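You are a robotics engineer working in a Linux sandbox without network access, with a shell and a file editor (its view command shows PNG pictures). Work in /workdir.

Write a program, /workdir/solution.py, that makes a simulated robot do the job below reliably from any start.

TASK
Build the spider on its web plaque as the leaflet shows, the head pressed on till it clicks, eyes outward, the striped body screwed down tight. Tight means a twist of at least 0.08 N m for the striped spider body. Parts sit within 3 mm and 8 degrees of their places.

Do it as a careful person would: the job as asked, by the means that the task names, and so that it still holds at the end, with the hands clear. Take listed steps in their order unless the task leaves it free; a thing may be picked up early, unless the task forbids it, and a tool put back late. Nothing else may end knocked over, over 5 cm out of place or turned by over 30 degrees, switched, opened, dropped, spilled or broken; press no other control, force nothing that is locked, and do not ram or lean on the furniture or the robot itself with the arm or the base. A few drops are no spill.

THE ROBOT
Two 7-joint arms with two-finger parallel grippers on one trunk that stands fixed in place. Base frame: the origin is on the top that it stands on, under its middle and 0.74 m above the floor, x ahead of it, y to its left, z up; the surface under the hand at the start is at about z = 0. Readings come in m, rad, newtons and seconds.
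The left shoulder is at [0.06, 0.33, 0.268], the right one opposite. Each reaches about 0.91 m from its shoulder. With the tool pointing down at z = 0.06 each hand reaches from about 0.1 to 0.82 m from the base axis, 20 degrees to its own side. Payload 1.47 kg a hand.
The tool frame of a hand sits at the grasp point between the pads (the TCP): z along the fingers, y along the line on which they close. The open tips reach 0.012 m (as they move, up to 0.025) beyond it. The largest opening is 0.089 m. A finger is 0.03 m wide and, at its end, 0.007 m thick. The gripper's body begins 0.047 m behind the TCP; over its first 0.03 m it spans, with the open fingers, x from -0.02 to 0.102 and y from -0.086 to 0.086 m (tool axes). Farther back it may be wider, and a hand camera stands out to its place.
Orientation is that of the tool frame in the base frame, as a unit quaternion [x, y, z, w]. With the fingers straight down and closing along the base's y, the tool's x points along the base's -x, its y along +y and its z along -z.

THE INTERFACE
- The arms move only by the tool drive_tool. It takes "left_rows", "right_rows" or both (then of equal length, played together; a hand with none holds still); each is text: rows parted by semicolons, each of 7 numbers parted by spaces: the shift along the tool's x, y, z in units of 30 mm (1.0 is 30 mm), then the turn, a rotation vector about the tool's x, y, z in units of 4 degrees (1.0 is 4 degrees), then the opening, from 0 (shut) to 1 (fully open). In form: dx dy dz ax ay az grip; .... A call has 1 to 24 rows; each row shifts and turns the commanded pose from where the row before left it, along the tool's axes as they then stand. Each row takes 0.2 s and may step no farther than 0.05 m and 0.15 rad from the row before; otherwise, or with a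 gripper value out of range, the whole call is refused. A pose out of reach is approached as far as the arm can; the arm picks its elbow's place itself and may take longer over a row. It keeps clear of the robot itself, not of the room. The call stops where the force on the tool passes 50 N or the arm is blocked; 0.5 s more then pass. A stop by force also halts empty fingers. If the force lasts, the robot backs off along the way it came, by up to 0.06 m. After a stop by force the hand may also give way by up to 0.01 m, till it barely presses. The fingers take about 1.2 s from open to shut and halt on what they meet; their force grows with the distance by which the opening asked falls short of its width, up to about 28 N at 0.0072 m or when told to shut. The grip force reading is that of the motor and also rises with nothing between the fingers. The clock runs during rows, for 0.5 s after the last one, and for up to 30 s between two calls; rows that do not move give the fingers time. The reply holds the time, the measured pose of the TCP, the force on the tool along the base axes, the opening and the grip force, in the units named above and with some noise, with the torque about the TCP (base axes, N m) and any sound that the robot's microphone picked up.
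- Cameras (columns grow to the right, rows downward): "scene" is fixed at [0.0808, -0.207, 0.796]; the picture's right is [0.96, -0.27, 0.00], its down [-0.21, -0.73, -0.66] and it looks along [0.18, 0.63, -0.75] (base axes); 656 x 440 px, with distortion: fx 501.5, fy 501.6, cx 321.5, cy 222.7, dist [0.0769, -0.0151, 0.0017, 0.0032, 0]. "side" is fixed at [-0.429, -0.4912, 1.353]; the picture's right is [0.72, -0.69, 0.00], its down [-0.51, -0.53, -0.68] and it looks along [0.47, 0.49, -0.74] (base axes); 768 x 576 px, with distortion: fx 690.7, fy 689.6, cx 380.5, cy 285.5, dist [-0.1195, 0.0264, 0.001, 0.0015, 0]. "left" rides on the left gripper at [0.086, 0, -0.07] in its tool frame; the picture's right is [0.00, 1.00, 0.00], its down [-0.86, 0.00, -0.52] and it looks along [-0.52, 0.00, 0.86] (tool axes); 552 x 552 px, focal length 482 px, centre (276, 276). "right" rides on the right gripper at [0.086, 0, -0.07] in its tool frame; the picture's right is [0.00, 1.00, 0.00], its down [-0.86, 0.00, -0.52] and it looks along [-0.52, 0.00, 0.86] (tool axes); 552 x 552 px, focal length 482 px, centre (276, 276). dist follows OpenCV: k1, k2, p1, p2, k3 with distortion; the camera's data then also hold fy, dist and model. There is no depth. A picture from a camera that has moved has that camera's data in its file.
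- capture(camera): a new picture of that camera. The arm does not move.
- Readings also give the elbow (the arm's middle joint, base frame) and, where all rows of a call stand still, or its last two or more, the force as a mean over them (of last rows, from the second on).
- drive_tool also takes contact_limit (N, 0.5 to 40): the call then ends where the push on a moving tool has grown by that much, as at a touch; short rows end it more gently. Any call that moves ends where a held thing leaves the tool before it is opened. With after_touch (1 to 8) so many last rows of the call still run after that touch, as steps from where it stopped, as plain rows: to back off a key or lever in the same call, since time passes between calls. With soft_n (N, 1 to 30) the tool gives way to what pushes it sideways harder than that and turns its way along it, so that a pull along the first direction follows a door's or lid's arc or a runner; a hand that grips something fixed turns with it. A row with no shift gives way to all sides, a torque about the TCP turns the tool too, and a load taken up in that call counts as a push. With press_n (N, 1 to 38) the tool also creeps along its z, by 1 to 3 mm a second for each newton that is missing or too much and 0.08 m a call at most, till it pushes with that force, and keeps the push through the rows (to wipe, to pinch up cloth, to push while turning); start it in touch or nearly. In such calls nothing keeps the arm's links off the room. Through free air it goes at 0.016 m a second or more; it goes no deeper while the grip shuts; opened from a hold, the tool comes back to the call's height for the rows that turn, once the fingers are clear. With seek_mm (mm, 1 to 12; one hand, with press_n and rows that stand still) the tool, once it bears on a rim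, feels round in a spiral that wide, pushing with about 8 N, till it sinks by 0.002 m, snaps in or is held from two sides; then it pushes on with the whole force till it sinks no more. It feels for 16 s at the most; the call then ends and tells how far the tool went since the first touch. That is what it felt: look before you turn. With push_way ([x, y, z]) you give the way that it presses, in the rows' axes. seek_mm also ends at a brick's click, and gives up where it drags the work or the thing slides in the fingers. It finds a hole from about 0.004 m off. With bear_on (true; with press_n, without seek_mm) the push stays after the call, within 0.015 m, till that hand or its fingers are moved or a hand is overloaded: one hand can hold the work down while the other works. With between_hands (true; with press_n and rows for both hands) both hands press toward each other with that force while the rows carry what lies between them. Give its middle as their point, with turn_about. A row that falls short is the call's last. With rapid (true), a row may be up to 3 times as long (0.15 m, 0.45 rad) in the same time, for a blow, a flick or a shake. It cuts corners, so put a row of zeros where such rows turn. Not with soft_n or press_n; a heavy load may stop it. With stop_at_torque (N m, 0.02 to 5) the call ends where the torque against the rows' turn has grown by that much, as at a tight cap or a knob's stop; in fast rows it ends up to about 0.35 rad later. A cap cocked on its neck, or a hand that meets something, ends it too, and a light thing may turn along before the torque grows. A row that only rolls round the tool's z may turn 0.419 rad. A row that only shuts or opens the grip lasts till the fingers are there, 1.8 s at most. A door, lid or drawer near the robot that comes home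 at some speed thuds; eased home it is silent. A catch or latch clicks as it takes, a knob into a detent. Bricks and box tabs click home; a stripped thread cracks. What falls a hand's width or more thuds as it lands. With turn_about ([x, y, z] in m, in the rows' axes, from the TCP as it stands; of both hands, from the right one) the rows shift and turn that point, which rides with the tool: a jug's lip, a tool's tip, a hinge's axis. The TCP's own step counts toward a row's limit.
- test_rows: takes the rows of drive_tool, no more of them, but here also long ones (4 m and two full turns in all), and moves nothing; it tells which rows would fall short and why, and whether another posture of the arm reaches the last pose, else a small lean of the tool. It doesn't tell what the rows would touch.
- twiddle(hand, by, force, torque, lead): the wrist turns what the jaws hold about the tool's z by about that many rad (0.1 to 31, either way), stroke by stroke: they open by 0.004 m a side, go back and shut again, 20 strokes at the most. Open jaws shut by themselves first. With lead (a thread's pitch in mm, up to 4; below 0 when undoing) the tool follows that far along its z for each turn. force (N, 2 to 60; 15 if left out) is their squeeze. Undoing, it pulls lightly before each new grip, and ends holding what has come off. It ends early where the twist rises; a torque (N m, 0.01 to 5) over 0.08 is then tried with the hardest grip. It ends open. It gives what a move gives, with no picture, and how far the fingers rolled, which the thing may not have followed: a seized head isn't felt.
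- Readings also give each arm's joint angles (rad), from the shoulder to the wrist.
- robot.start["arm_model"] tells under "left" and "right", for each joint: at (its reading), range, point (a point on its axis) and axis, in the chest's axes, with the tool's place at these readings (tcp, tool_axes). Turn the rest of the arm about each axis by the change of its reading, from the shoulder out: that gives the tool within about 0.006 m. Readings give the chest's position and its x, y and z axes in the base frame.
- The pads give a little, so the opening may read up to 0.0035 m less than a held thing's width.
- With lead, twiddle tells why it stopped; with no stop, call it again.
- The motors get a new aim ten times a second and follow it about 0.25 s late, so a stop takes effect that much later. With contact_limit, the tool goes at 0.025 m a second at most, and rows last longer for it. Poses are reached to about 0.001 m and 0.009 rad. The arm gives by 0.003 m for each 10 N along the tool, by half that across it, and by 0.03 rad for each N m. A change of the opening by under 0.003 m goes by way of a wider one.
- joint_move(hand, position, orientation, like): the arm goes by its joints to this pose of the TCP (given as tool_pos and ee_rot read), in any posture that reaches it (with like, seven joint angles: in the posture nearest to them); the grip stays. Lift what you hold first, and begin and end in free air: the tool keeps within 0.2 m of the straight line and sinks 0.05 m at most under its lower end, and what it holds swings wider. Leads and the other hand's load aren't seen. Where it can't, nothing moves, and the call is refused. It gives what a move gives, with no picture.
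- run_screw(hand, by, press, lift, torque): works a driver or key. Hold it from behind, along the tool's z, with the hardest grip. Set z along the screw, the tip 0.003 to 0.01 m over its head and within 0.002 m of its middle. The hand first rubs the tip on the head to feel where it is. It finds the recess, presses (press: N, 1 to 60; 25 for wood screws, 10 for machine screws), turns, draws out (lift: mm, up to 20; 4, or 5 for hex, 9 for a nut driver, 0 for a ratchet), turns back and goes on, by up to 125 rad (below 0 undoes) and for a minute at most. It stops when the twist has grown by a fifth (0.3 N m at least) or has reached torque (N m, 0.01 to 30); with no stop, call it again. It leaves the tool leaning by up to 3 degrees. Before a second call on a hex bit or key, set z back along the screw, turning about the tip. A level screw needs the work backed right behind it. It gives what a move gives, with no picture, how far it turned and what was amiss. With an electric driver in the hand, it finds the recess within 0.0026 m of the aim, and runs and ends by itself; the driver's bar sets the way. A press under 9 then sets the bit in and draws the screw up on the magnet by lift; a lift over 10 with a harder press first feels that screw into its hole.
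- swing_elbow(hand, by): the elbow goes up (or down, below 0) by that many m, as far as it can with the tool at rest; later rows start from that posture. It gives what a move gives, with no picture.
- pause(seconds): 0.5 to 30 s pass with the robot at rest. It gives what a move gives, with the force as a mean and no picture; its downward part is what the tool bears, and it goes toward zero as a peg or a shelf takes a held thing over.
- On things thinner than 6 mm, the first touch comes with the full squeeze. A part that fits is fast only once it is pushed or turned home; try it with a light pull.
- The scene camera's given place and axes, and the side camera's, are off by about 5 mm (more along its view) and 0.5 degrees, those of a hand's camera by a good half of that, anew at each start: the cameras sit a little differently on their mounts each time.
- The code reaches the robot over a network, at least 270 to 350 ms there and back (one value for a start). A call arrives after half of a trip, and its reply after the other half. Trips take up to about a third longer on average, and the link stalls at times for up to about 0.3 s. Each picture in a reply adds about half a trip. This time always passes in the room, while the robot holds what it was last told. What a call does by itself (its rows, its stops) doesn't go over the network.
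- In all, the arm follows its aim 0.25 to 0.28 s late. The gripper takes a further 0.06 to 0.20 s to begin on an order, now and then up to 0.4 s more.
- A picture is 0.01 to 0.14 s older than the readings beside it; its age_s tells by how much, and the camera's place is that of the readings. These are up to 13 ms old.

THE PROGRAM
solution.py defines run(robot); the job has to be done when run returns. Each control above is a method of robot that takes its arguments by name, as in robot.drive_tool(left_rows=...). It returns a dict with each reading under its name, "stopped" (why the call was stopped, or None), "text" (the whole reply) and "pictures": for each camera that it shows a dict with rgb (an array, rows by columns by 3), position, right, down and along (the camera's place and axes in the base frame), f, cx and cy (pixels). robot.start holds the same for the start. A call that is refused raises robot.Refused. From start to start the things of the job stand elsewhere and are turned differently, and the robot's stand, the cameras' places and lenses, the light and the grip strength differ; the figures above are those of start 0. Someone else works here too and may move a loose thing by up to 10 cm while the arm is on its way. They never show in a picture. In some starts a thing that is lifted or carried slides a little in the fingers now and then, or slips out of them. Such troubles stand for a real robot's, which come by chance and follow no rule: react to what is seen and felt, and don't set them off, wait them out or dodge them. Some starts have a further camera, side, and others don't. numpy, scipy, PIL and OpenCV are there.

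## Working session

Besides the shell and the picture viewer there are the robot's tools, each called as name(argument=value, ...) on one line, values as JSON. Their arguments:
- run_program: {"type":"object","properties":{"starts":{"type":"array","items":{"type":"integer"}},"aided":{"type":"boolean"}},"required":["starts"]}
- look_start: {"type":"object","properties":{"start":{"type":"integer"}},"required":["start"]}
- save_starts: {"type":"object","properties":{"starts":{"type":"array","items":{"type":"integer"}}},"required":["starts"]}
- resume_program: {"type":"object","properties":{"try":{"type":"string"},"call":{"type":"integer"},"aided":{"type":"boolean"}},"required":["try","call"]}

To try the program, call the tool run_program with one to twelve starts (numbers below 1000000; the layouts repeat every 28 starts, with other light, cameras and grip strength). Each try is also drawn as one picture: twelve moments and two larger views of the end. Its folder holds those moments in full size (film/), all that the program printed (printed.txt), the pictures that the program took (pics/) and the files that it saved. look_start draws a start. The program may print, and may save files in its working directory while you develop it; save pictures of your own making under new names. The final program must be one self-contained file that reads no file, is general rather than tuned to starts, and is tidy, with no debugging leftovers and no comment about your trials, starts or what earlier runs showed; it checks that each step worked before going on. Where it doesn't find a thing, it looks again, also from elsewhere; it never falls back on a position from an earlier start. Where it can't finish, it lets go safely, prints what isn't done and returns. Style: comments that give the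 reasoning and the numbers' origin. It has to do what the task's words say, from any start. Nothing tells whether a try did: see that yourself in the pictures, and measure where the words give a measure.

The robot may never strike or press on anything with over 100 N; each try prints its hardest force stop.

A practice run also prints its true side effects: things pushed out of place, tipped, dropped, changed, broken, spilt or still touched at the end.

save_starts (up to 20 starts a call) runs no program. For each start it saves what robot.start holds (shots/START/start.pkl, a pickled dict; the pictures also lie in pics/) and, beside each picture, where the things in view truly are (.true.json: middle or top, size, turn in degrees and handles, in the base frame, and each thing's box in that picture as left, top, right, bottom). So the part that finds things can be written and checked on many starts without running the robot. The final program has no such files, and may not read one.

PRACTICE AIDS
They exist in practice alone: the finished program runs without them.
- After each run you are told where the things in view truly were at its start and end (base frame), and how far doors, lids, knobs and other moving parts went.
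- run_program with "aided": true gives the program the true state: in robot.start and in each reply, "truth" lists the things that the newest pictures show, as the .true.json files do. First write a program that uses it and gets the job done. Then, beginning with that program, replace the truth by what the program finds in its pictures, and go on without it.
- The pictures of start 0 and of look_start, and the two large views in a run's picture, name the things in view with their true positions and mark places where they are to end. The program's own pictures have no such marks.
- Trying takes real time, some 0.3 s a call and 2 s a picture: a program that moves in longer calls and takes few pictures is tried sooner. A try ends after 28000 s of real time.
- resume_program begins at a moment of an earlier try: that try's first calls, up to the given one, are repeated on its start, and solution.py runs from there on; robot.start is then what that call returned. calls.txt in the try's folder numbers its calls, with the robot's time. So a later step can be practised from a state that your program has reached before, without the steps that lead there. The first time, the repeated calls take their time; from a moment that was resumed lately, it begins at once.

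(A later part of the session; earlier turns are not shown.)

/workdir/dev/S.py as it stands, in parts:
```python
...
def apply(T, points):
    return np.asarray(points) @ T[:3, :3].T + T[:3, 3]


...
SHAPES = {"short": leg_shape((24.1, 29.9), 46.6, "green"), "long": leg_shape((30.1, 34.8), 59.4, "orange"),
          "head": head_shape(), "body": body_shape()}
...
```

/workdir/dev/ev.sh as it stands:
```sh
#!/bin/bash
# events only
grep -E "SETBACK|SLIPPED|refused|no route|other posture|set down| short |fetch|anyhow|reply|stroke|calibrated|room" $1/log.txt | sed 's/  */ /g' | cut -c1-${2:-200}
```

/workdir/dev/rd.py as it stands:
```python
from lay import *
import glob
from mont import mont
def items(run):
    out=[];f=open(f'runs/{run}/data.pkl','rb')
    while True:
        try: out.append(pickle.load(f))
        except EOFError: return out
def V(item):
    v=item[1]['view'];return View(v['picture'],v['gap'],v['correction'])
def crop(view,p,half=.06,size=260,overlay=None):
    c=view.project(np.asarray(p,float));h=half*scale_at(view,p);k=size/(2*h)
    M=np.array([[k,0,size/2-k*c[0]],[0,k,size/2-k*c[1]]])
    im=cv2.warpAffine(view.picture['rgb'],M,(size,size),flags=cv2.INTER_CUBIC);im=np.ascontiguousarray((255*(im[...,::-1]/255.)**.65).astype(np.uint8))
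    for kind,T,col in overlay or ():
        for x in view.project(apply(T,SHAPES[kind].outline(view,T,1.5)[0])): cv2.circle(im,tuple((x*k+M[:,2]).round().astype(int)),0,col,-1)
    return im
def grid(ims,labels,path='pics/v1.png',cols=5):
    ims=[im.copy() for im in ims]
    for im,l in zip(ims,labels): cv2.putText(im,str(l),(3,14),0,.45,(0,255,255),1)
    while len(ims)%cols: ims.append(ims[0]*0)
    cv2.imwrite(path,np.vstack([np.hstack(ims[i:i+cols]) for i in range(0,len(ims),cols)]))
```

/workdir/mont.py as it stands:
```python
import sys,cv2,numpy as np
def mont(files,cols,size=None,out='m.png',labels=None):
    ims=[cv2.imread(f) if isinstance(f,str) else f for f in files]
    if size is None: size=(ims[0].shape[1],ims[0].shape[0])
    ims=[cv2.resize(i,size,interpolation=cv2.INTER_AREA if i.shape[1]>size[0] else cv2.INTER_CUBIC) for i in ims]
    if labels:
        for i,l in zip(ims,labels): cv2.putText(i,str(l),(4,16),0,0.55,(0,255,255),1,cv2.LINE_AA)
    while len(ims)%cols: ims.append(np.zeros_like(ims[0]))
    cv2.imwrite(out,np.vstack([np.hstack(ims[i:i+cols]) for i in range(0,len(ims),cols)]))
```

run_program(starts=[5,12,17,1,8,26])

```text
start 5: the program ran to its end; ended at 691 s after 320 calls; force stops 0; side effects: none; picture: runs/024_start5/film.png
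truly, at the start (base frame, m): web plaque middle [0.213, 0.188, 0.02], turned 3.0 degrees; long spider leg middle [0.276, 0.329, 0.023], turned -122.0 degrees; long spider leg middle [0.346, 0.469, 0.021], turned -173.0 degrees; long spider leg middle [0.173, 0.469, 0.021], turned 132.0 degrees; long spider leg middle [0.469, 0.403, 0.021], turned -23.0 degrees; short spider leg middle [0.271, -0.11, 0.019], turned 92.0 degrees; short spider leg middle [0.391, -0.092, 0.019], turned -52.0 degrees; short spider leg middle [0.19, -0.022, 0.019], turned 174.0 degrees; short spider leg middle [0.386, 0.152, 0.019], turned 10.0 degrees; spider head middle [0.363, 0.231, 0.014], turned -168.0 degrees; striped spider body middle [0.408, -0.001, 0.021], turned -9.0 degrees; spider leaflet middle [0.625, 0.251, 0.133], turned -90.0 degrees; short leg holder middle [0.29, 0.036, 0.007], turned -90.0 degrees; flat skeleton foot middle [0.41, -0.17, 0.006], turned -93.0 degrees; long leg holder middle [0.221, 0.363, 0.007], turned 95.0 degrees; shin bone middle [0.33, -0.17, 0.006], turned -76.0 degrees
truly, at the end (base frame, m): web plaque middle [0.206, 0.177, 0.02], turned 2.0 degrees; long spider leg middle [0.243, 0.139, 0.029], turned -46.0 degrees; long spider leg middle [0.172, 0.137, 0.029], turned -130.0 degrees; long spider leg middle [0.177, 0.222, 0.029], turned 123.0 degrees; long spider leg middle [0.231, 0.224, 0.029], turned 62.0 degrees; short spider leg middle [0.161, 0.166, 0.027], turned -165.0 degrees; short spider leg middle [0.163, 0.195, 0.027], turned 158.0 degrees; short spider leg middle [0.252, 0.169, 0.027], turned -10.0 degrees; short spider leg middle [0.248, 0.198, 0.027], turned 27.0 degrees; spider head middle [0.208, 0.129, 0.022], turned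 3.0 degrees; striped spider body middle [0.206, 0.177, 0.051], turned -97.0 degrees; short leg holder middle [0.29, 0.036, 0.007], turned -90.0 degrees; long leg holder middle [0.221, 0.363, 0.007], turned 95.0 degrees; coffin plaque middle [0.34, -0.36, 0.01], turned -90.0 degrees; flat skeleton hand middle [0.33, -0.225, 0.006], turned -96.0 degrees; thigh bone middle [0.245, -0.225, 0.006], turned -103.0 degrees
The spider is built and its body is tight.

start 12: the program ran to its end; ended at 964 s after 455 calls; force stops 0; side effects: none; picture: runs/024_start12/film.png
truly, at the start (base frame, m): web plaque middle [0.269, 0.368, 0.02], turned 16.0 degrees; long spider leg middle [0.103, 0.42, 0.021], turned -160.0 degrees; long spider leg middle [0.081, 0.54, 0.021], turned 123.0 degrees; long spider leg middle [0.282, 0.624, 0.023], turned 97.0 degrees; long spider leg middle [0.334, 0.544, 0.023], turned 105.0 degrees; short spider leg middle [0.358, 0.123, 0.019], turned 167.0 degrees; short spider leg middle [0.237, 0.084, 0.019], turned -118.0 degrees; short spider leg middle [0.407, 0.178, 0.019], turned -105.0 degrees; short spider leg middle [0.429, 0.452, 0.019], turned -75.0 degrees; spider head middle [0.407, 0.522, 0.014], turned 157.0 degrees; striped spider body middle [0.086, 0.227, 0.021], turned -139.0 degrees; flat skeleton foot middle [0.36, -0.02, 0.006], turned -93.0 degrees; upper arm bone middle [0.36, -0.075, 0.006], turned -97.0 degrees; shin bone middle [0.28, -0.02, 0.006], turned -76.0 degrees; flat skeleton hand middle [0.28, -0.075, 0.006], turned -96.0 degrees; skeleton leaflet middle [0.559, -0.26, 0.133], turned -90.0 degrees
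truly, at the end (base frame, m): web plaque middle [0.268, 0.368, 0.02], turned 16.0 degrees; long spider leg middle [0.258, 0.081, 0.006], turned -148.0 degrees; long spider leg middle [0.245, 0.321, 0.029], turned -116.0 degrees; long spider leg middle [0.281, 0.419, 0.029], turned 75.0 degrees; long spider leg middle [0.313, 0.34, 0.029], turned -32.0 degrees; short spider leg middle [0.228, 0.346, 0.027], turned -152.0 degrees; short spider leg middle [0.222, 0.375, 0.027], turned 172.0 degrees; short spider leg middle [0.314, 0.371, 0.027], turned 3.0 degrees; short spider leg middle [0.304, 0.398, 0.027], turned 40.0 degrees; spider head middle [0.281, 0.322, 0.022], turned 15.0 degrees; striped spider body middle [0.086, 0.227, 0.021], turned -139.0 degrees; short leg holder middle [0.24, 0.186, 0.007], turned -90.0 degrees; shin bone middle [0.28, -0.02, 0.006], turned -76.0 degrees; forearm bone middle [0.195, -0.02, 0.006], turned -77.0 degrees; flat skeleton foot middle [0.36, -0.02, 0.006], turned -93.0 degrees; flat skeleton hand middle [0.28, -0.075, 0.006], turned -96.0 degrees
Not done: too much went wrong.  Not in place: long leg, body.  The body is not tight.

start 17: the program ran to its end; ended at 653 s after 288 calls; force stops 0; side effects: none; picture: runs/024_start17/film.png
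truly, at the start (base frame, m): web plaque middle [0.227, 0.502, 0.02], turned -90.0 degrees; long spider leg middle [0.374, 0.519, 0.021], turned 62.0 degrees; long spider leg middle [0.374, 0.755, 0.021], turned 27.0 degrees; long spider leg middle [0.209, 0.757, 0.023], turned 94.0 degrees; long spider leg middle [0.091, 0.555, 0.021], turned -96.0 degrees; short spider leg middle [0.326, 0.355, 0.019], turned -151.0 degrees; short spider leg middle [0.032, 0.518, 0.019], turned 162.0 degrees; short spider leg middle [0.037, 0.625, 0.019], turned 133.0 degrees; short spider leg middle [0.322, 0.192, 0.019], turned -148.0 degrees; spider head middle [0.374, 0.686, 0.014], turned 108.0 degrees; striped spider body middle [0.364, 0.439, 0.021], turned 91.0 degrees; skeleton leaflet middle [0.509, -0.11, 0.133], turned -90.0 degrees; long leg holder middle [0.176, 0.729, 0.007], turned 84.0 degrees; upper arm bone middle [0.31, 0.075, 0.006], turned -97.0 degrees; flat skeleton foot middle [0.31, 0.13, 0.006], turned -93.0 degrees; coffin plaque middle [0.24, -0.06, 0.01], turned -90.0 degrees
truly, at the end (base frame, m): web plaque middle [0.221, 0.499, 0.02], turned -92.0 degrees; long spider leg middle [0.181, 0.465, 0.029], turned -141.0 degrees; long spider leg middle [0.268, 0.523, 0.029], turned 27.0 degrees; long spider leg middle [0.183, 0.536, 0.029], turned 135.0 degrees; long spider leg middle [0.266, 0.471, 0.029], turned -31.0 degrees; short spider leg middle [0.239, 0.456, 0.027], turned -68.0 degrees; short spider leg middle [0.214, 0.544, 0.027], turned 100.0 degrees; short spider leg middle [0.21, 0.454, 0.027], turned -105.0 degrees; short spider leg middle [0.243, 0.54, 0.027], turned 63.0 degrees; spider head middle [0.173, 0.501, 0.022], turned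 -92.0 degrees; striped spider body middle [0.221, 0.499, 0.051], turned 58.0 degrees; short leg holder middle [0.19, 0.336, 0.007], turned -90.0 degrees; spider leaflet middle [0.518, 0.537, 0.133], turned -90.0 degrees; long leg holder middle [0.176, 0.729, 0.007], turned 84.0 degrees; shin bone middle [0.23, 0.13, 0.006], turned -76.0 degrees; skeleton leaflet middle [0.509, -0.11, 0.133], turned -90.0 degrees
The spider is built and its body is tight.

start 1: the program ran to its end; ended at 710 s after 327 calls; force stops 0; side effects: none; picture: runs/024_start1/film.png
truly, at the start (base frame, m): web plaque middle [0.396, 0.267, 0.02], turned -92.0 degrees; long spider leg middle [0.131, 0.203, 0.021], turned -123.0 degrees; long spider leg middle [0.221, 0.254, 0.021], turned 21.0 degrees; long spider leg middle [0.195, 0.525, 0.021], turned -23.0 degrees; long spider leg middle [0.315, 0.501, 0.023], turned 165.0 degrees; short spider leg middle [0.156, 0.017, 0.019], turned -48.0 degrees; short spider leg middle [0.195, 0.189, 0.019], turned 67.0 degrees; short spider leg middle [0.367, -0.033, 0.019], turned -63.0 degrees; short spider leg middle [0.256, 0.354, 0.019], turned -177.0 degrees; spider head middle [0.158, 0.385, 0.014], turned 40.0 degrees; striped spider body middle [0.413, 0.072, 0.021], turned 84.0 degrees; long leg holder middle [0.373, 0.453, 0.007], turned 57.0 degrees; short leg holder middle [0.29, 0.086, 0.007], turned -90.0 degrees; flat skeleton foot middle [0.41, -0.12, 0.006], turned -93.0 degrees; shin bone middle [0.33, -0.12, 0.006], turned -76.0 degrees; forearm bone middle [0.245, -0.12, 0.006], turned -77.0 degrees
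truly, at the end (base frame, m): web plaque middle [0.389, 0.271, 0.02], turned -91.0 degrees; long spider leg middle [0.435, 0.244, 0.029], turned -31.0 degrees; long spider leg middle [0.35, 0.236, 0.029], turned -138.0 degrees; long spider leg middle [0.436, 0.297, 0.029], turned 29.0 degrees; long spider leg middle [0.35, 0.307, 0.029], turned 138.0 degrees; short spider leg middle [0.409, 0.314, 0.027], turned 66.0 degrees; short spider leg middle [0.408, 0.228, 0.027], turned -65.0 degrees; short spider leg middle [0.38, 0.317, 0.027], turned 102.0 degrees; short spider leg middle [0.379, 0.226, 0.027], turned -102.0 degrees; spider head middle [0.341, 0.272, 0.022], turned -91.0 degrees; striped spider body middle [0.389, 0.271, 0.051], turned 174.0 degrees; spider leaflet middle [0.615, 0.29, 0.133], turned -88.0 degrees; long leg holder middle [0.373, 0.453, 0.007], turned 57.0 degrees; short leg holder middle [0.29, 0.086, 0.007], turned -90.0 degrees; coffin plaque middle [0.34, -0.31, 0.01], turned -90.0 degrees; flat skeleton hand middle [0.33, -0.175, 0.006], turned -96.0 degrees
The spider is built and its body is tight.

start 8: the program ran to its end; ended at 631 s after 285 calls; force stops 0; side effects: none; picture: runs/024_start8/film.png
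truly, at the start (base frame, m): web plaque middle [0.32, 0.502, 0.02], turned -93.0 degrees; long spider leg middle [0.163, 0.57, 0.021], turned 7.0 degrees; long spider leg middle [0.411, 0.786, 0.021], turned 170.0 degrees; long spider leg middle [0.447, 0.384, 0.021], turned -98.0 degrees; long spider leg middle [0.058, 0.631, 0.021], turned -23.0 degrees; short spider leg middle [0.145, 0.476, 0.019], turned 143.0 degrees; short spider leg middle [0.461, 0.624, 0.019], turned 145.0 degrees; short spider leg middle [0.457, 0.251, 0.019], turned 175.0 degrees; short spider leg middle [0.061, 0.507, 0.019], turned 85.0 degrees; spider head middle [0.464, 0.565, 0.014], turned -73.0 degrees; striped spider body middle [0.358, 0.198, 0.021], turned -167.0 degrees; skeleton leaflet middle [0.609, -0.11, 0.133], turned -90.0 degrees; upper arm bone middle [0.41, 0.075, 0.006], turned -97.0 degrees; flat skeleton foot middle [0.41, 0.13, 0.006], turned -93.0 degrees; coffin plaque middle [0.34, -0.06, 0.01], turned -90.0 degrees; flat skeleton hand middle [0.33, 0.075, 0.006], turned -96.0 degrees
truly, at the end (base frame, m): web plaque middle [0.325, 0.503, 0.02], turned -94.0 degrees; long spider leg middle [0.283, 0.47, 0.029], turned -142.0 degrees; long spider leg middle [0.288, 0.541, 0.029], turned 134.0 degrees; long spider leg middle [0.369, 0.473, 0.029], turned -34.0 degrees; long spider leg middle [0.372, 0.526, 0.029], turned 26.0 degrees; short spider leg middle [0.312, 0.458, 0.027], turned -105.0 degrees; short spider leg middle [0.34, 0.459, 0.027], turned -71.0 degrees; short spider leg middle [0.318, 0.549, 0.027], turned 98.0 degrees; short spider leg middle [0.347, 0.544, 0.027], turned 62.0 degrees; spider head middle [0.277, 0.506, 0.022], turned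 -94.0 degrees; striped spider body middle [0.325, 0.503, 0.051], turned -82.0 degrees; short leg holder middle [0.29, 0.336, 0.007], turned -90.0 degrees; long leg holder middle [0.29, 0.684, 0.007], turned 90.0 degrees; spider leaflet middle [0.607, 0.546, 0.133], turned -89.0 degrees; shin bone middle [0.33, 0.13, 0.006], turned -76.0 degrees; flat skeleton foot middle [0.41, 0.13, 0.006], turned -93.0 degrees
The spider is built and its body is tight.

start 26: the program ran to its end; ended at 455 s after 189 calls; force stops 0; side effects: none; picture: runs/024_start26/film.png
truly, at the start (base frame, m): web plaque middle [0.283, 0.154, 0.02], turned -89.0 degrees; long spider leg middle [0.112, 0.124, 0.021], turned -176.0 degrees; long spider leg middle [0.424, 0.223, 0.021], turned 85.0 degrees; long spider leg middle [0.134, -0.021, 0.021], turned -93.0 degrees; long spider leg middle [0.399, 0.315, 0.021], turned 12.0 degrees; short spider leg middle [0.272, -0.089, 0.019], turned -14.0 degrees; short spider leg middle [0.137, -0.115, 0.019], turned 80.0 degrees; short spider leg middle [0.269, -0.028, 0.023], turned -179.0 degrees; short spider leg middle [0.143, 0.214, 0.019], turned -40.0 degrees; spider head middle [0.039, 0.175, 0.014], turned -170.0 degrees; striped spider body middle [0.397, -0.047, 0.021], turned -25.0 degrees; long leg holder middle [0.24, 0.334, 0.007], turned 90.0 degrees; spider leaflet middle [0.556, 0.162, 0.133], turned -88.0 degrees; short leg holder middle [0.24, -0.014, 0.007], turned -90.0 degrees; flat skeleton foot middle [0.36, -0.22, 0.006], turned -93.0 degrees; shin bone middle [0.28, -0.22, 0.006], turned -76.0 degrees
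truly, at the end (base frame, m): web plaque middle [0.283, 0.154, 0.02], turned -89.0 degrees; long spider leg middle [0.112, 0.124, 0.021], turned -176.0 degrees; long spider leg middle [0.424, 0.223, 0.021], turned 85.0 degrees; long spider leg middle [0.134, -0.021, 0.021], turned -93.0 degrees; long spider leg middle [0.399, 0.315, 0.021], turned 12.0 degrees; short spider leg middle [0.272, -0.089, 0.019], turned -14.0 degrees; short spider leg middle [0.137, -0.115, 0.019], turned 80.0 degrees; short spider leg middle [0.269, -0.028, 0.023], turned -179.0 degrees; short spider leg middle [0.143, 0.214, 0.019], turned -40.0 degrees; spider head middle [0.366, 0.02, 0.014], turned -88.0 degrees; striped spider body middle [0.397, -0.047, 0.021], turned -25.0 degrees; short leg holder middle [0.24, -0.014, 0.007], turned -90.0 degrees; spider leaflet middle [0.556, 0.162, 0.133], turned -88.0 degrees; flat skeleton foot middle [0.36, -0.22, 0.006], turned -93.0 degrees; shin bone middle [0.28, -0.22, 0.006], turned -76.0 degrees; flat skeleton hand middle [0.28, -0.275, 0.006], turned -96.0 degrees
Not done: no head is to be found.  Not in place: head, short leg, short leg, short leg, short leg, long leg, long leg, long leg, long leg, body.  The body is not tight.
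```

View /workdir/runs/024_start5/film.png

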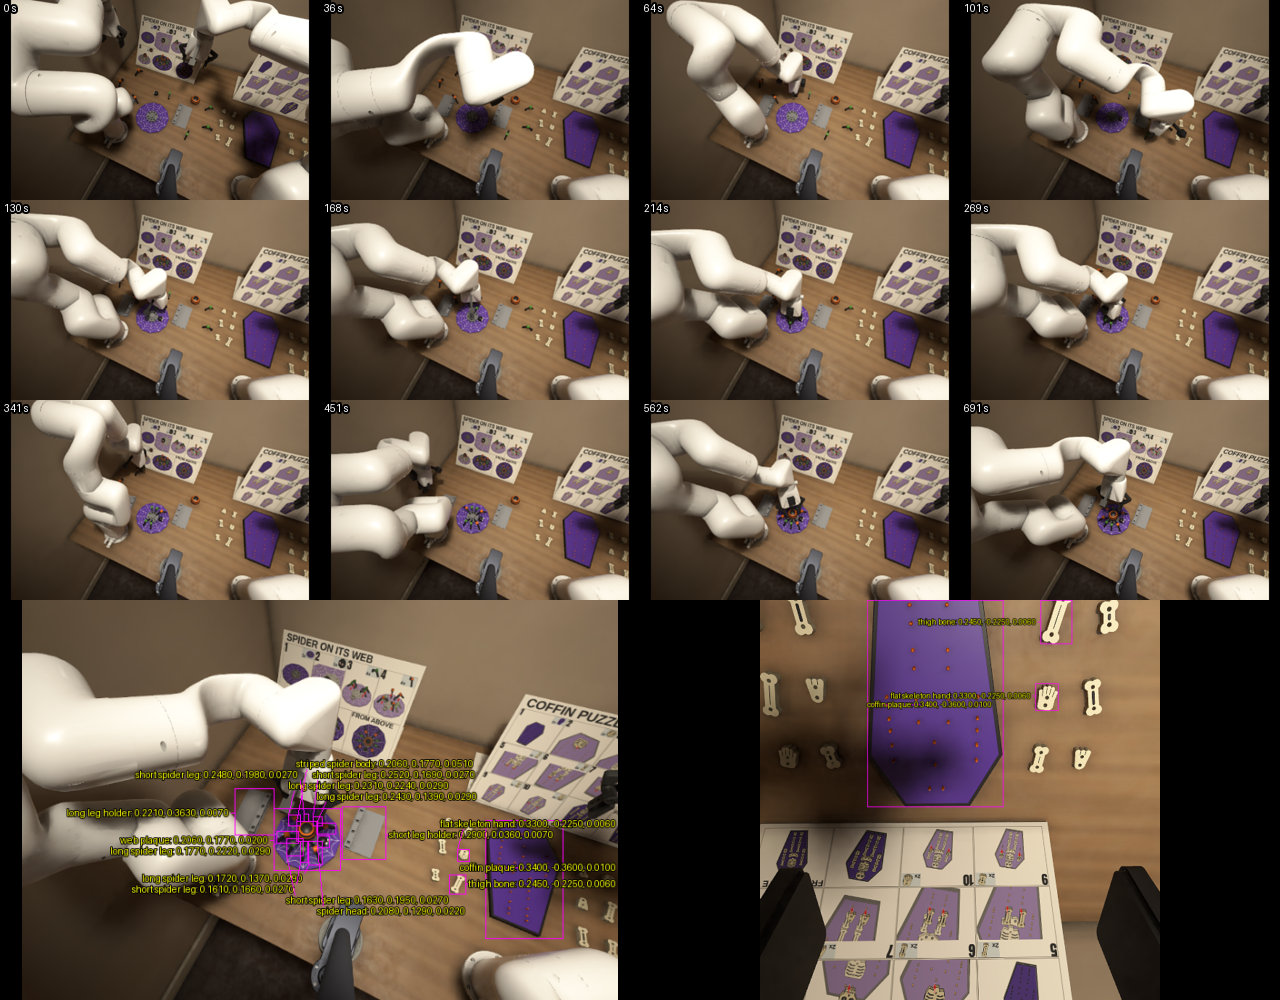

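```bash
cd /workdir; for s in 5 17 1 8; do echo == $s; grep -E "tighten|stroke|SETBACK|SLIPPED" runs/024_start$s/log.txt | sed 's/  */ /g' | cut -c1-130; done; ls runs/024_start5
```

```text
== 5
 364 SETBACK it cannot be brought to its place when held so
 579 stroke 3.0 -0.419 0.044 [-0.8 2.8 11.7] [0.207 0.178 0.066] [ 0.965 -0.461 0.188 3.007 -0.415 0.822 -0.801]
 601 stroke 3.0 -0.419 -0.004 [ 2. 6.6 12. ] [0.208 0.178 0.067] [ 0.934 -0.469 0.211 3.005 -0.386 0.817 -0.84 ]
 623 stroke 3.0 -0.419 0.019 [1.7 4.6 7.9] [0.208 0.177 0.066] [ 0.89 -0.48 0.272 3.014 -0.354 0.799 -0.853]
 645 stroke 3.0 -0.419 -0.005 [3.4 2.8 9.8] [0.208 0.171 0.067] [ 0.848 -0.45 0.319 2.988 -0.33 0.801 -0.859]
 668 stroke 3.0 -0.419 -0.006 [ 4.7 2.5 10.2] [0.208 0.172 0.066] [ 0.827 -0.463 0.358 2.997 -0.314 0.792 -0.857]
 692 stroke 3.0 -0.419 0.015 [ 7.5 -0.6 11.5] [0.208 0.17 0.066] [ 0.805 -0.452 0.38 2.988 -0.297 0.789 -0.866]
 713 tighten 0.029 [0.32, 0.31, 0.09] [-2.1 6.7 17.1] -0.78
 714 tighten 0.146 [0.35, 0.32, 0.19] [-0.8 5. 17.4] -0.798
 715 tighten 0.319 [0.3, 0.36, 0.37] [-3.2 4.6 18.5] -0.82
 717 tighten 0.323 [0.3, 0.31, 0.36] [-3.7 2.7 16.1] -0.822
 717 stroke 3.0 -0.419 0.323 [-3.7 2.7 16.1] [0.204 0.171 0.065] [ 0.77 -0.417 0.386 2.955 -0.23 0.824 -0.822]
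== 17
 564 stroke 4.8 0.0 -0.002 [-6.5 -2.6 12.5] [0.226 0.504 0.068] [-0.405 -0.559 -0.522 3.019 -0.454 0.665 -1.332]
 589 stroke 4.8 0.0 0.01 [-1.9 1.1 9.8] [0.227 0.503 0.067] [-0.386 -0.562 -0.562 3.019 -0.454 0.66 -1.347]
 616 stroke 4.8 0.0 0.014 [ 6.1 -0.2 8.7] [0.224 0.501 0.068] [-0.379 -0.585 -0.59 3.023 -0.463 0.679 -1.358]
 647 tighten 0.145 [-0.2, 0.18, 0.13] [-6.3 -7.7 18.8] -0.963
 649 tighten 0.194 [-0.14, 0.09, 0.16] [ -3.1 -10. 17.5] -0.993
 650 tighten 0.125 [-0.2, 0.05, 0.09] [ -2.4 -10.1 18. ] -0.995
 652 tighten 0.138 [-0.19, 0.08, 0.11] [-4.1 -9.4 18.1] -1.023
 654 tighten 0.51 [-0.27, 0.17, 0.49] [-3.8 -6.5 19.9] -1.044
 655 tighten 0.481 [-0.28, 0.15, 0.46] [-4.6 -7.1 20.9] -1.045
 655 stroke 4.8 0.0 0.481 [-4.6 -7.1 20.9] [0.221 0.499 0.068] [-0.424 -0.583 -0.508 3.035 -0.449 0.684 -1.045]
== 1
 605 stroke 4.8 0.0 0.032 [-0.4 2.6 12.6] [0.399 0.265 0.069] [ 0.326 -0.112 -0.141 2.697 -0.04 0.55 -2.068]
 636 stroke 4.8 0.0 0.027 [ 2.5 -7.1 10.3] [0.397 0.264 0.067] [ 0.284 -0.11 -0.096 2.698 -0.016 0.55 -2.091]
 671 stroke 4.8 0.0 0.035 [-3.6 -4.5 11.4] [0.389 0.271 0.068] [ 0.311 -0.131 -0.136 2.716 -0.049 0.565 -2.08 ]
 700 stroke 4.8 0.0 0.075 [-4.3 -2.4 9.7] [0.389 0.271 0.068] [ 0.335 -0.143 -0.161 2.735 -0.072 0.538 -2.058]
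 716 tighten 0.124 [-0.14, 0.28, 0.12] [-9.6 0.7 18.9] 2.388
 718 tighten 0.163 [-0.1, 0.37, 0.16] [-8.5 2.1 15.8] 2.351
 719 tighten 0.132 [-0.14, 0.36, 0.13] [-7.2 1.1 16.7] 2.323
 721 tighten 0.15 [-0.15, 0.31, 0.15] [-8.1 -0.1 19.3] 2.283
 723 tighten 0.095 [-0.12, 0.25, 0.1] [-6.3 -0.8 18.5] 2.246
 724 tighten 0.215 [-0.12, 0.27, 0.22] [-6.1 -0.9 16.4] 2.224
 726 tighten 0.085 [-0.1, 0.23, 0.09] [-7.3 -0.4 17.9] 2.222
 727 tighten 0.202 [-0.06, 0.27, 0.21] [-6.8 -1.1 19.4] 2.19
 729 tighten 0.181 [-0.07, 0.27, 0.19] [-7.4 -1.6 18.1] 2.19
 729 stroke 4.8 0.0 0.181 [-7.4 -1.6 18.1] [0.39 0.269 0.065] [-0.049 -0.129 0.237 2.724 0.072 0.539 2.19 ]
== 8
 559 stroke 4.8 0.0 -0.019 [-3.5 -1.7 8.2] [0.323 0.503 0.068] [-0.18 -0.218 -0.435 2.786 -0.18 0.565 -1.95 ]
 583 stroke 4.8 0.0 0.011 [-3.1 -1.1 9.7] [0.323 0.504 0.069] [-0.166 -0.223 -0.452 2.789 -0.185 0.56 -1.944]
 610 stroke 4.8 0.0 0.002 [-2.2 4.1 10.5] [0.324 0.504 0.069] [-0.124 -0.22 -0.499 2.782 -0.18 0.565 -1.95 ]
 641 tighten 0.117 [-0.23, 0.23, 0.13] [-8.4 -4.5 19.2] -1.566
 643 tighten 0.078 [-0.26, 0.29, 0.09] [-8.3 -4.1 18.9] -1.599
 645 tighten 0.249 [-0.24, 0.29, 0.26] [-7.9 -3.9 16.8] -1.632
 647 tighten 0.181 [-0.19, 0.27, 0.19] [-7.3 -3. 16.1] -1.634
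 647 stroke 4.8 0.0 0.181 [-7.3 -3. 16.1] [0.325 0.503 0.067] [-0.141 -0.213 -0.475 2.78 -0.162 0.562 -1.634]
calls.txt
data.pkl
film
film.png
log.txt
pics
printed.txt
solution.py
```

```bash
cd /workdir; dev/ev.sh runs/024_start26 260; echo; dev/ev.sh runs/024_start12 200 | tail -n +25 | head -50
```

```text
 2 room 0.488 [array([460., 156., 0., 0., 0., 2.])]
 21 [0] calibrated [ 0.2 -0.1 -0.6 0.1 0.2 -0.3] [282. 153.5 0. 0. 0. 0.9] 0.163
 58 room 0.496 [array([460., 156., 0., 0., 0., 3.])]
 91 refused [ 0.04 -0.332 0.503 2.255 -2.505 -0.705 0.668] [ 0.8 -0.35 0.7 2.81 -2.76 -0.65 -0.23] [-0.003] rows: [ 0.762 -0.367 0.726 2.81 -2.738 -0.652 -0.269]
 95 reply 76.3 None left hand out of reach, approached as far as the arm can: row 6 (row 6: the arm would meet the robot's body; short by 0.016 m and 0.087 rad) [0.048 0.156 0.086] [ 0.2 1.1 -0.6] 0.044 [ 0.73 -0.37 0.69 2.79 -2.73 -0.66 -0.25]
 105 [7] fetch head [ 38.5 174.3 -0.8 0. -0. 100. ] cost [2.588 7.401] slant 0.043 grasp [ 2. 0. 30. 0. 180. 0.] q [ 2.676 -0.415 -0.73 2.841 2.69 -0.667 -2.183] change [ 2.5 0.1 -2.1 -0.1 -0.1 0. ] 0.778
 126 SETBACK it cannot be brought to its place when held so
 137 reply 118.0 stopped in row 7 (left hand): the force on the tool changed by as much as was asked; the commanded pose now lies on the row's line, as far along as the tool got stopped in row 7 (left hand): the force on the tool changed by as much as was aske
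 137 set down head [ 365. 20. 0. 0. -0. -117.3] [-0.3 0.9 -1.5 0.2 -0.3 0.3] [-0.1 0.7 -0.1]
 156 [12] fetch head [ 365.4 20.8 -2.5 -0.2 0. -118.3] cost [1.019 5.9 ] slant 0.132 grasp [ 2. 0. 30. -180. 0. 0.] q [ 0.445 0.147 0.347 2.354 -0.08 0.654 -1.211] change [-1.3 0.3 -1.3 -0. 0.2 -0.8] 0.816
 162 SETBACK it cannot be brought to its place when held so
 170 reply 151.9 stopped in row 8 (left hand): the force on the tool changed by as much as was asked; the commanded pose now lies on the row's line, as far along as the tool got stopped in row 8 (left hand): the force on the tool changed by as much as was aske
 170 set down head [ 215. -145. 0. 0. 0. -149.7] [ 0.6 -0.5 -0. -0.1 -0.1 -0.3] [-0.1 0.7 0.8]
 183 [15] fetch head [ 214.7 -145.4 -3. 0. 0. -148.9] cost [1.116 5.881] slant 0.025 grasp [ 2. 0. 30. -180. 0. 0.] q [ 1.014 0.325 0.253 2.105 -0.124 0.724 -1.248] change [-1.6 -0.1 -0.9 0. 0.3 -0.1] 0.837
 192 SETBACK it cannot be brought to its place when held so
 201 reply 184.1 stopped in row 8 (left hand): the force on the tool changed by as much as was asked; the commanded pose now lies on the row's line, as far along as the tool got stopped in row 8 (left hand): the force on the tool changed by as much as was aske
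 201 set down head [ 365. 20. 0. 0. -0. -178.6] [-0.9 0.2 0.8 -0. -0.1 0. ] [ 0.7 -0.2 0. ]

 358 anyhow [399.2 214. 2.4 -54.3 -79.6 99.6] 0.306 0.218
 372 [46] fetch long [340.6 517.2 -0. 3.4 -2.3 104.9] cost [0.682 6.247] slant 3.51 grasp [ 37.1 0. 53.3 0. 180. 0. ] q [-0.368 -0.215 -0.284 2.655 -0.187 0.684 -1.81 ] change [ 0.5 -0.4 0.8 -0. -0.9 
 414 [52] fetch long [285.3 594.7 3.8 -2.8 2.4 97.5] cost [3.917 7.473] slant 14.394 grasp [ 23.1 0. 53.3 0. 180. 0. ] q [-0.969 -0.22 -0.07 2.707 0.391 0.579 -2.793] change [ 0.1 0.1 0.3 0.1 0.2 -0.2
 454 [59] fetch long [ 96.2 516.1 0.3 -0.1 0.3 123.6] cost [5.838 9.167] slant 20.354 grasp [ 18.6 0. 50.9 0. 165. 0. ] q [-0.527 -0.794 -0.553 3.009 -0.785 1.166 -1.487] change [ 1.3 0.6 -1.3 -0. -0.
 648 anyhow [396.8 212.9 3.3 -49.2 -85.9 92.8] 0.629 0.629
 656 [98] fetch long [396.8 212.9 3.3 -49.2 -85.9 92.8] cost [15.84 15.84] slant 39.945 grasp [ 31.3 -23.9 45.7 -100.2 105.1 48.3] q [ 0.113 -0.464 0.681 3.046 -1.107 0.393 2.196] change [ 0.2 -0.5 0.
 674 reply 625.4 stopped in row 7 (left hand): the force on the tool changed by as much as was asked; the commanded pose now lies on the row's line, as far along as the tool got stopped in row 7 (left
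 674 set down long [349.9 501.2 0. 0. 0. -2.3] [-0.5 -0.5 -0.7 0.1 0. 0.2] [0.2 0.6 0.3]
 686 [101] fetch long [350.5 502.3 0.3 0.3 0.3 -1.7] cost [4.92 7.943] slant 14.735 grasp [ 32.1 0. 54.5 -178.5 0. -23.5] q [-0.461 -0.281 -0.08 2.808 0.291 0.41 -0.826] change [ 0.1 -0.1 0.8 -0.2 -0.
 691 SETBACK it cannot be brought to its place when held so
 701 reply 656.4 stopped in row 7 (left hand): the force on the tool changed by as much as was asked; the commanded pose now lies on the row's line, as far along as the tool got stopped in row 7 (left
 701 set down long [ 281.5 101.1 0. 0. 0. -135.6] [-0.1 -0.7 -3.3 -0. 0. -0.1] [0.1 0. 0.9]
 730 anyhow [ 292.6 78.9 4.2 29.9 -105. -112.1] 0.83 0.83
 732 SETBACK there is no way to it
 741 anyhow [ 292.7 78.8 4.4 30. -105.1 -112. ] 0.823 0.823
 743 SETBACK there is no way to it
 751 anyhow [ 292.7 78.8 4.2 30.4 -105. -112.6] 0.745 0.745
 754 SETBACK there is no way to it
 764 anyhow [ 292.5 78.7 4.1 29.7 -104.7 -112.3] 0.812 0.812
 767 SETBACK there is no way to it
 778 anyhow [ 292.4 78.9 3.8 29.5 -104.7 -112.1] 0.805 0.805
 781 SETBACK there is no way to it
 789 anyhow [ 292.6 78.7 4.3 29.7 -104.7 -112.4] 0.803 0.803
 792 SETBACK there is no way to it
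 801 anyhow [ 292.6 78.8 4.4 30.1 -104.8 -112.7] 0.81 0.807
 804 SETBACK there is no way to it
 820 anyhow [ 292.6 78.8 4.5 30.1 -104.9 -112.3] 0.807 0.79
 822 SETBACK there is no way to it
 831 anyhow [ 292.5 78.8 4.2 30. -104.6 -112.8] 0.818 0.815
 834 SETBACK there is no way to it
 843 anyhow [ 292.6 78.7 4.1 30. -104.8 -112.7] 0.814 0.814
 846 SETBACK there is no way to it
 859 anyhow [ 292.7 78.8 4.1 29.9 -104.9 -112.4] 0.832 0.826
 862 SETBACK there is no way to it
 878 anyhow [ 292.6 78.7 4.3 29.9 -104.6 -112.6] 0.839 0.837
 881 SETBACK there is no way to it
 889 anyhow [ 292.6 78.7 4.1 29.7 -104.9 -112.1] 0.822 0.819
 892 SETBACK there is no way to it
 901 anyhow [ 292.4 78.8 4.3 29.6 -104.8 -112.2] 0.841 0.84
 903 SETBACK there is no way to it
 912 anyhow [ 292.7 78.8 4.2 29.8 -104.8 -112.2] 0.834 0.834
 915 SETBACK there is no way to it
 924 anyhow [ 292.7 78.7 4.2 30.2 -105. -112.4] 0.801 0.801
 927 SETBACK there is no way to it
 936 anyhow [ 292.5 78.9 4. 29.8 -104.7 -112.4] 0.83 0.83
 939 SETBACK there is no way to it
 948 anyhow [ 292.5 78.9 3.8 29.5 -104.6 -112.4] 0.83 0.83
 950 SETBACK there is no way to it
 958 anyhow [ 292.5 78.6 3.9 29.8 -104.8 -112.5] 0.803 0.803
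 961 SETBACK there is no way to it
```

```bash
cd /workdir; sed 's/  */ /g' runs/024_start26/log.txt | cut -c1-220 | sed -n '1,45p'
```

```text
 2 room 0.488 [array([460., 156., 0., 0., 0., 2.])]
 21 [0] calibrated [ 0.2 -0.1 -0.6 0.1 0.2 -0.3] [282. 153.5 0. 0. 0. 0.9] 0.163
 25 [1] notice [('long', 0.62, 400, 315, 34), ('long', 0.83, 425, 223, 34)]
 32 [2] notice [('long', 0.81, 400, 316, 35), ('long', 0.86, 424, 224, 35), ('body', 0.82, 397, -47, 19), ('short', 0.76, 144, 213, 29), ('long', 0.66, 110, 123, 34), ('long', 0.31, 121, 132, 6)]
 42 [3] notice [('long', 0.86, 424, 224, 35), ('body', 0.82, 397, -47, 19), ('short', 0.86, 143, 213, 29), ('short', 0.83, 265, -31, 30), ('short', 0.95, 273, -91, 28), ('head', 0.38, 147, 209, 12)]
 49 [4] notice [('long', 0.75, 399, 315, 34), ('long', 0.86, 424, 224, 35), ('long', 0.31, 426, 252, 34), ('head', 0.78, 38, 173, 13), ('head', 0.33, 426, 226, 13)]
 57 [5] notice [('short', 0.94, 144, 214, 29), ('long', 0.98, 111, 125, 34), ('short', 0.72, 274, -89, 29), ('head', 0.38, 147, 209, 12), ('head', 0.98, 38, 175, 12), ('short', 0.89, 136, -115, 31), ('long', 0.9, 134, -2
 58 room 0.496 [array([460., 156., 0., 0., 0., 3.])]
 72 [6] notice [('long', 0.98, 111, 125, 34), ('head', 0.91, 38, 174, 12)]
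 91 refused [ 0.04 -0.332 0.503 2.255 -2.505 -0.705 0.668] [ 0.8 -0.35 0.7 2.81 -2.76 -0.65 -0.23] [-0.003] rows: [ 0.762 -0.367 0.726 2.81 -2.738 -0.652 -0.269]
 95 reply 76.3 None left hand out of reach, approached as far as the arm can: row 6 (row 6: the arm would meet the robot's body; short by 0.016 m and 0.087 rad) [0.048 0.156 0.086] [ 0.2 1.1 -0.6] 0.044 [ 0.73 -0.37 0.69
 105 [7] fetch head [ 38.5 174.3 -0.8 0. -0. 100. ] cost [2.588 7.401] slant 0.043 grasp [ 2. 0. 30. 0. 180. 0.] q [ 2.676 -0.415 -0.73 2.841 2.69 -0.667 -2.183] change [ 2.5 0.1 -2.1 -0.1 -0.1 0. ] 0.778
 109 shut 0.028 [-0.7 0.1 0.1 -0.3 -0.2 0.1] [ 0.1 -0.6 0.6]
 126 [8] hold head [-3.597 0.226 4.141 0.049 4.211 14.767] 0.645 0.028
 126 [9] track [-0.4 -0.1 0. -0. 0. 0. ] 0.978
 126 SETBACK it cannot be brought to its place when held so
 132 [10] hold head [ -0.023 -0.045 0.052 0.139 -2.023 -12.89 ] 0.864 0.028
 137 reply 118.0 stopped in row 7 (left hand): the force on the tool changed by as much as was asked; the commanded pose now lies on the row's line, as far along as the tool got stopped in row 7 (left hand): the force on
 137 set down head [ 365. 20. 0. 0. -0. -117.3] [-0.3 0.9 -1.5 0.2 -0.3 0.3] [-0.1 0.7 -0.1]
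 149 [11] notice [('long', 0.86, 424, 224, 35), ('body', 0.89, 396, -47, 20), ('long', 0.31, 426, 252, 34), ('head', 0.33, 426, 226, 13), ('head', 0.85, 365, 21, 10)]
 156 [12] fetch head [ 365.4 20.8 -2.5 -0.2 0. -118.3] cost [1.019 5.9 ] slant 0.132 grasp [ 2. 0. 30. -180. 0. 0.] q [ 0.445 0.147 0.347 2.354 -0.08 0.654 -1.211] change [-1.3 0.3 -1.3 -0. 0.2 -0.8] 0.816
 159 shut 0.028 [-0.1 -0.2 0.3 -0. 0.1 0.1] [0.1 0.9 0.2]
 162 SETBACK it cannot be brought to its place when held so
 165 [13] hold head [ 0.672 -0.026 3.499 0.655 0.228 -0.521] 0.796 0.028
 170 reply 151.9 stopped in row 8 (left hand): the force on the tool changed by as much as was asked; the commanded pose now lies on the row's line, as far along as the tool got stopped in row 8 (left hand): the force on
 170 set down head [ 215. -145. 0. 0. 0. -149.7] [ 0.6 -0.5 -0. -0.1 -0.1 -0.3] [-0.1 0.7 0.8]
 177 [14] notice [('body', 0.86, 396, -46, 20), ('short', 0.95, 275, -88, 28), ('short', 0.89, 136, -115, 31), ('head', 0.79, 215, -145, 9)]
 183 [15] fetch head [ 214.7 -145.4 -3. 0. 0. -148.9] cost [1.116 5.881] slant 0.025 grasp [ 2. 0. 30. -180. 0. 0.] q [ 1.014 0.325 0.253 2.105 -0.124 0.724 -1.248] change [-1.6 -0.1 -0.9 0. 0.3 -0.1] 0.837
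 185 shut 0.027 [0.1 0.3 0.5 0.1 0.1 0.1] [-0.7 -0.5 0.4]
 192 [16] hold head [ 2.369 -0.237 4.634 -0.005 0.29 0.355] 0.829 0.027
 192 [17] track [ 0.1 -0. 0.2 0. 0. -0. ] 0.977
 192 SETBACK it cannot be brought to its place when held so
 196 [18] hold head [-0.336 0.12 -0.556 0.323 -0.783 -0.34 ] 0.769 0.027
 201 reply 184.1 stopped in row 8 (left hand): the force on the tool changed by as much as was asked; the commanded pose now lies on the row's line, as far along as the tool got stopped in row 8 (left hand): the force on
 201 set down head [ 365. 20. 0. 0. -0. -178.6] [-0.9 0.2 0.8 -0. -0.1 0. ] [ 0.7 -0.2 0. ]
 206 [19] notice [('body', 0.86, 396, -46, 20)]
 213 [20] notice [('long', 0.86, 424, 224, 35), ('body', 0.83, 396, -47, 20), ('short', 0.94, 144, 214, 29), ('short', 0.77, 264, -27, 30), ('short', 0.86, 272, -89, 28), ('head', 0.38, 147, 209, 12), ('long', 0.31, 426,
 218 [21] notice [('body', 0.83, 396, -47, 20)]
 224 [22] notice [('long', 0.86, 424, 224, 35), ('body', 0.82, 396, -47, 20), ('short', 0.94, 144, 214, 29), ('short', 0.76, 265, -27, 30), ('short', 0.87, 273, -89, 28), ('head', 0.38, 147, 209, 12), ('long', 0.31, 426,
 229 [23] notice [('body', 0.82, 396, -47, 20)]
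 235 [24] notice [('long', 0.86, 424, 224, 35), ('body', 0.83, 396, -46, 20), ('short', 0.94, 144, 214, 29), ('short', 0.81, 265, -27, 30), ('short', 0.87, 272, -89, 28), ('head', 0.38, 147, 209, 12), ('long', 0.31, 426,
 240 [25] notice [('body', 0.83, 396, -46, 20)]
 247 [26] notice [('long', 0.86, 424, 224, 35), ('body', 0.83, 396, -47, 20), ('short', 0.94, 144, 214, 29), ('short', 0.76, 265, -27, 30), ('short', 0.88, 273, -89, 29), ('head', 0.38, 147, 209, 12), ('long', 0.31, 426,
 253 [27] notice [('body', 0.83, 396, -47, 20)]
 260 [28] notice [('long', 0.86, 424, 224, 35), ('body', 0.76, 396, -47, 22), ('short', 0.72, 262, -27, 30), ('short', 0.92, 272, -90, 28), ('long', 0.31, 426, 252, 34), ('head', 0.33, 426, 226, 13), ('long', 0.45, 437, 
```

```bash
cd /workdir; sed 's/  */ /g' runs/024_start12/log.txt | cut -c1-200 | awk '$1>=300 && $1<=365' | head -30; echo ...;  sed 's/  */ /g' runs/024_start12/log.txt | cut -c1-230 | awk '$1>=478 && $1<=735' | grep -v "notice \[\]" | head -70; grep -E "SLIP|SETB" runs/024_start12/log.txt | head -5
```

```text
 303 [37] notice [('long', 0.65, 101, 420, 35)]
 305 anyhow [ 78.4 411.6 -1.8 2.1 -9.2 20.8] 0.749 0.749
 310 [38] fetch long [ 78.4 411.6 -1.8 2.1 -9.2 20.8] cost [5.589 9.37 ] slant 26.624 grasp [ 41.6 0. 50.9 -0. -165. -0. ] q [-0.881 -0.759 -0.625 2.978 -0.239 1.281 2.257] change [ 0.1 -0.5 -2.7 -0. 
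 313 shut 0.018 [-0.1 0.3 -0.1 0.1 0.1 -0.2] [0.3 0.4 0.1]
 320 [39] hold long [ -1.81 1.241 0.381 -5.048 -11.053 4.775] 0.226 0.018
 320 SETBACK it does not sit in the fingers as it should
 326 [40] hold long [ 8.314 0.884 -15.705 -2.131 3.15 5.588] 0.249 0.018
 326 SETBACK it does not sit in the fingers as it should
 334 [41] hold long [-0.098 -0.433 -0.238 10.394 4.668 -9.33 ] 0.381 0.018
 339 reply 294.0 stopped in row 6 (left hand): the force on the tool changed by as much as was asked; the commanded pose now lies on the row's line, as far along as the tool got stopped in row 6 (left
 339 set down long [355.1 258.4 0. 0. 0. -70.9] [ 0.5 0. -3.4 -0.4 -0.1 0.2] [-0.1 0.1 0.6]
 344 [42] notice []
 348 [43] notice [('long', 0.72, 351, 222, 7)]
 350 anyhow [396.8 212.4 2.6 -50.5 -83.5 95.6] 0.448 0.448
 355 [44] notice []
 358 anyhow [399.2 214. 2.4 -54.3 -79.6 99.6] 0.306 0.218
 363 [45] notice [('long', 0.92, 280, 627, 36), ('long', 0.93, 333, 544, 37)]
...
 481 [63] track [-1. -0.5 -0.1 0. -0. -0.6] 0.953
 482 check 7 [ 0.969 0.561 -0.481 0.408 -6.11 1.29 ] 0.661
 490 [64] notice [('body', 0.86, 85, 227, 20), ('long', 0.35, 58, 259, 6)]
 497 [65] notice [('long', 0.78, 352, 222, 7)]
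 504 [66] notice [('body', 0.86, 85, 227, 20), ('long', 0.35, 58, 259, 6)]
 512 [67] notice [('long', 0.8, 351, 222, 7)]
 517 [68] notice [('long', 0.88, 352, 222, 7)]
 523 [69] notice [('long', 0.35, 58, 259, 6)]
 530 [70] notice [('long', 0.78, 352, 222, 7)]
 537 [72] notice [('long', 0.31, 97, 27, 34)]
 541 [73] notice [('long', 0.82, 352, 222, 7)]
 545 [74] notice [('long', 0.78, 352, 223, 7)]
 549 [75] notice [('long', 0.35, 58, 259, 6), ('body', 0.86, 84, 227, 19)]
 554 [76] notice [('long', 0.76, 351, 222, 7)]
 564 [79] notice [('long', 0.82, 352, 222, 7)]
 569 [80] notice [('long', 0.35, 108, 235, 8), ('long', 0.35, 58, 259, 6)]
 575 [81] notice [('long', 0.78, 351, 222, 7)]
 585 [84] notice [('long', 0.81, 352, 222, 7)]
 589 [85] notice [('long', 0.35, 108, 235, 8), ('long', 0.74, 352, 223, 7)]
 595 [86] notice [('long', 0.35, 108, 235, 8), ('long', 0.35, 58, 259, 6)]
 601 [87] notice [('long', 0.77, 352, 222, 7)]
 605 [88] notice [('long', 0.35, 108, 235, 8), ('long', 0.75, 352, 222, 7)]
 614 [90] notice [('body', 0.86, 84, 227, 19), ('long', 0.8, 352, 223, 7)]
 625 [92] notice [('long', 0.79, 351, 222, 7)]
 629 [93] notice [('long', 0.8, 352, 222, 7)]
 635 [95] notice [('long', 0.76, 352, 223, 7)]
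 641 [96] notice [('long', 0.36, 108, 235, 7)]
 646 [97] notice [('long', 0.79, 352, 222, 7)]
 648 anyhow [396.8 212.9 3.3 -49.2 -85.9 92.8] 0.629 0.629
 656 [98] fetch long [396.8 212.9 3.3 -49.2 -85.9 92.8] cost [15.84 15.84] slant 39.945 grasp [ 31.3 -23.9 45.7 -100.2 105.1 48.3] q [ 0.113 -0.464 0.681 3.046 -1.107 0.393 2.196] change [ 0.2 -0.5 0.3 1.3 -0.1 -0. ] 0.819
 659 shut 0.015 [-0.7 0.3 -0.2 0.4 0.1 0.2] [0.1 0.7 0.3]
 671 [99] hold long [ 0.182 -0.738 -1.048 -0.86 0.747 -0.242] 0.884 0.015
 674 reply 625.4 stopped in row 7 (left hand): the force on the tool changed by as much as was asked; the commanded pose now lies on the row's line, as far along as the tool got stopped in row 7 (left hand): the force on the tool 
 674 set down long [349.9 501.2 0. 0. 0. -2.3] [-0.5 -0.5 -0.7 0.1 0. 0.2] [0.2 0.6 0.3]
 680 [100] notice [('long', 0.75, 381, 501, 35)]
 686 [101] fetch long [350.5 502.3 0.3 0.3 0.3 -1.7] cost [4.92 7.943] slant 14.735 grasp [ 32.1 0. 54.5 -178.5 0. -23.5] q [-0.461 -0.281 -0.08 2.808 0.291 0.41 -0.826] change [ 0.1 -0.1 0.8 -0.2 -0.1 0.1] 0.668
 689 shut 0.013 [ 0.8 0.7 0. 0. -0.1 -0.1] [ 0.3 0.4 -0.3]
 691 SETBACK it cannot be brought to its place when held so
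 697 [102] hold long [ -3.799 1.467 -5.229 -16.29 -11.959 15.616] 0.714 0.013
 701 reply 656.4 stopped in row 7 (left hand): the force on the tool changed by as much as was asked; the commanded pose now lies on the row's line, as far along as the tool got stopped in row 7 (left hand): the force on the tool 
 701 set down long [ 281.5 101.1 0. 0. 0. -135.6] [-0.1 -0.7 -3.3 -0. 0. -0.1] [0.1 0. 0.9]
 707 [103] notice [('body', 0.81, 83, 228, 19)]
 710 [104] notice [('body', 0.81, 83, 228, 19)]
 714 [105] notice [('body', 0.84, 84, 227, 19)]
 720 [107] notice [('long', 0.95, 249, 93, 7)]
 724 [108] notice [('long', 0.9, 249, 92, 7)]
 728 [109] notice [('long', 0.76, 248, 92, 7)]
 730 anyhow [ 292.6 78.9 4.2 29.9 -105. -112.1] 0.83 0.83
 732 SETBACK there is no way to it
 735 [110] notice [('long', 0.67, 249, 92, 7)]
  320 SETBACK it does not sit in the fingers as it should
  326 SETBACK it does not sit in the fingers as it should
  691 SETBACK it cannot be brought to its place when held so
  732 SETBACK there is no way to it
  743 SETBACK there is no way to it
```

```bash
cd /workdir; cat > /tmp/v.py <<'E'
import sys;sys.path.insert(0,'/workdir/dev')
from rd import *
I=items('024_start12');ims=[];lab=[]
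for i,p in ((36,(.103,.42,.02)),(37,(.103,.42,.02)),(38,(.103,.42,.02))):
    v=V(I[i]);ov=[(k,T,(0,255,0)) for k,T,s in I[i][1].get('loose',[]) if k=='long'] if 'loose' in I[i][1] else [('long',I[i][1]['T'],(0,255,0))]
    ims.append(crop(v,p,overlay=ov));lab.append(i)
for i in (39,41,99,102):
    v=V(I[i]);T=I[i][1]['T'];ims.append(crop(v,apply(T,SHAPES['long'].pivot),overlay=[('long',T,(0,255,0))]));lab.append(i)
for i in (42,43,44): ims.append(crop(V(I[i]),(.36,.225,.01)));lab.append(i)
I=items('024_start26')
for i in (11,19,20,21,22): ims.append(crop(V(I[i]),(.365,.02,.012),half=.04));lab.append(i)
grid(ims,lab)
E
python3 /tmp/v.py
```

```text
(no output)
```

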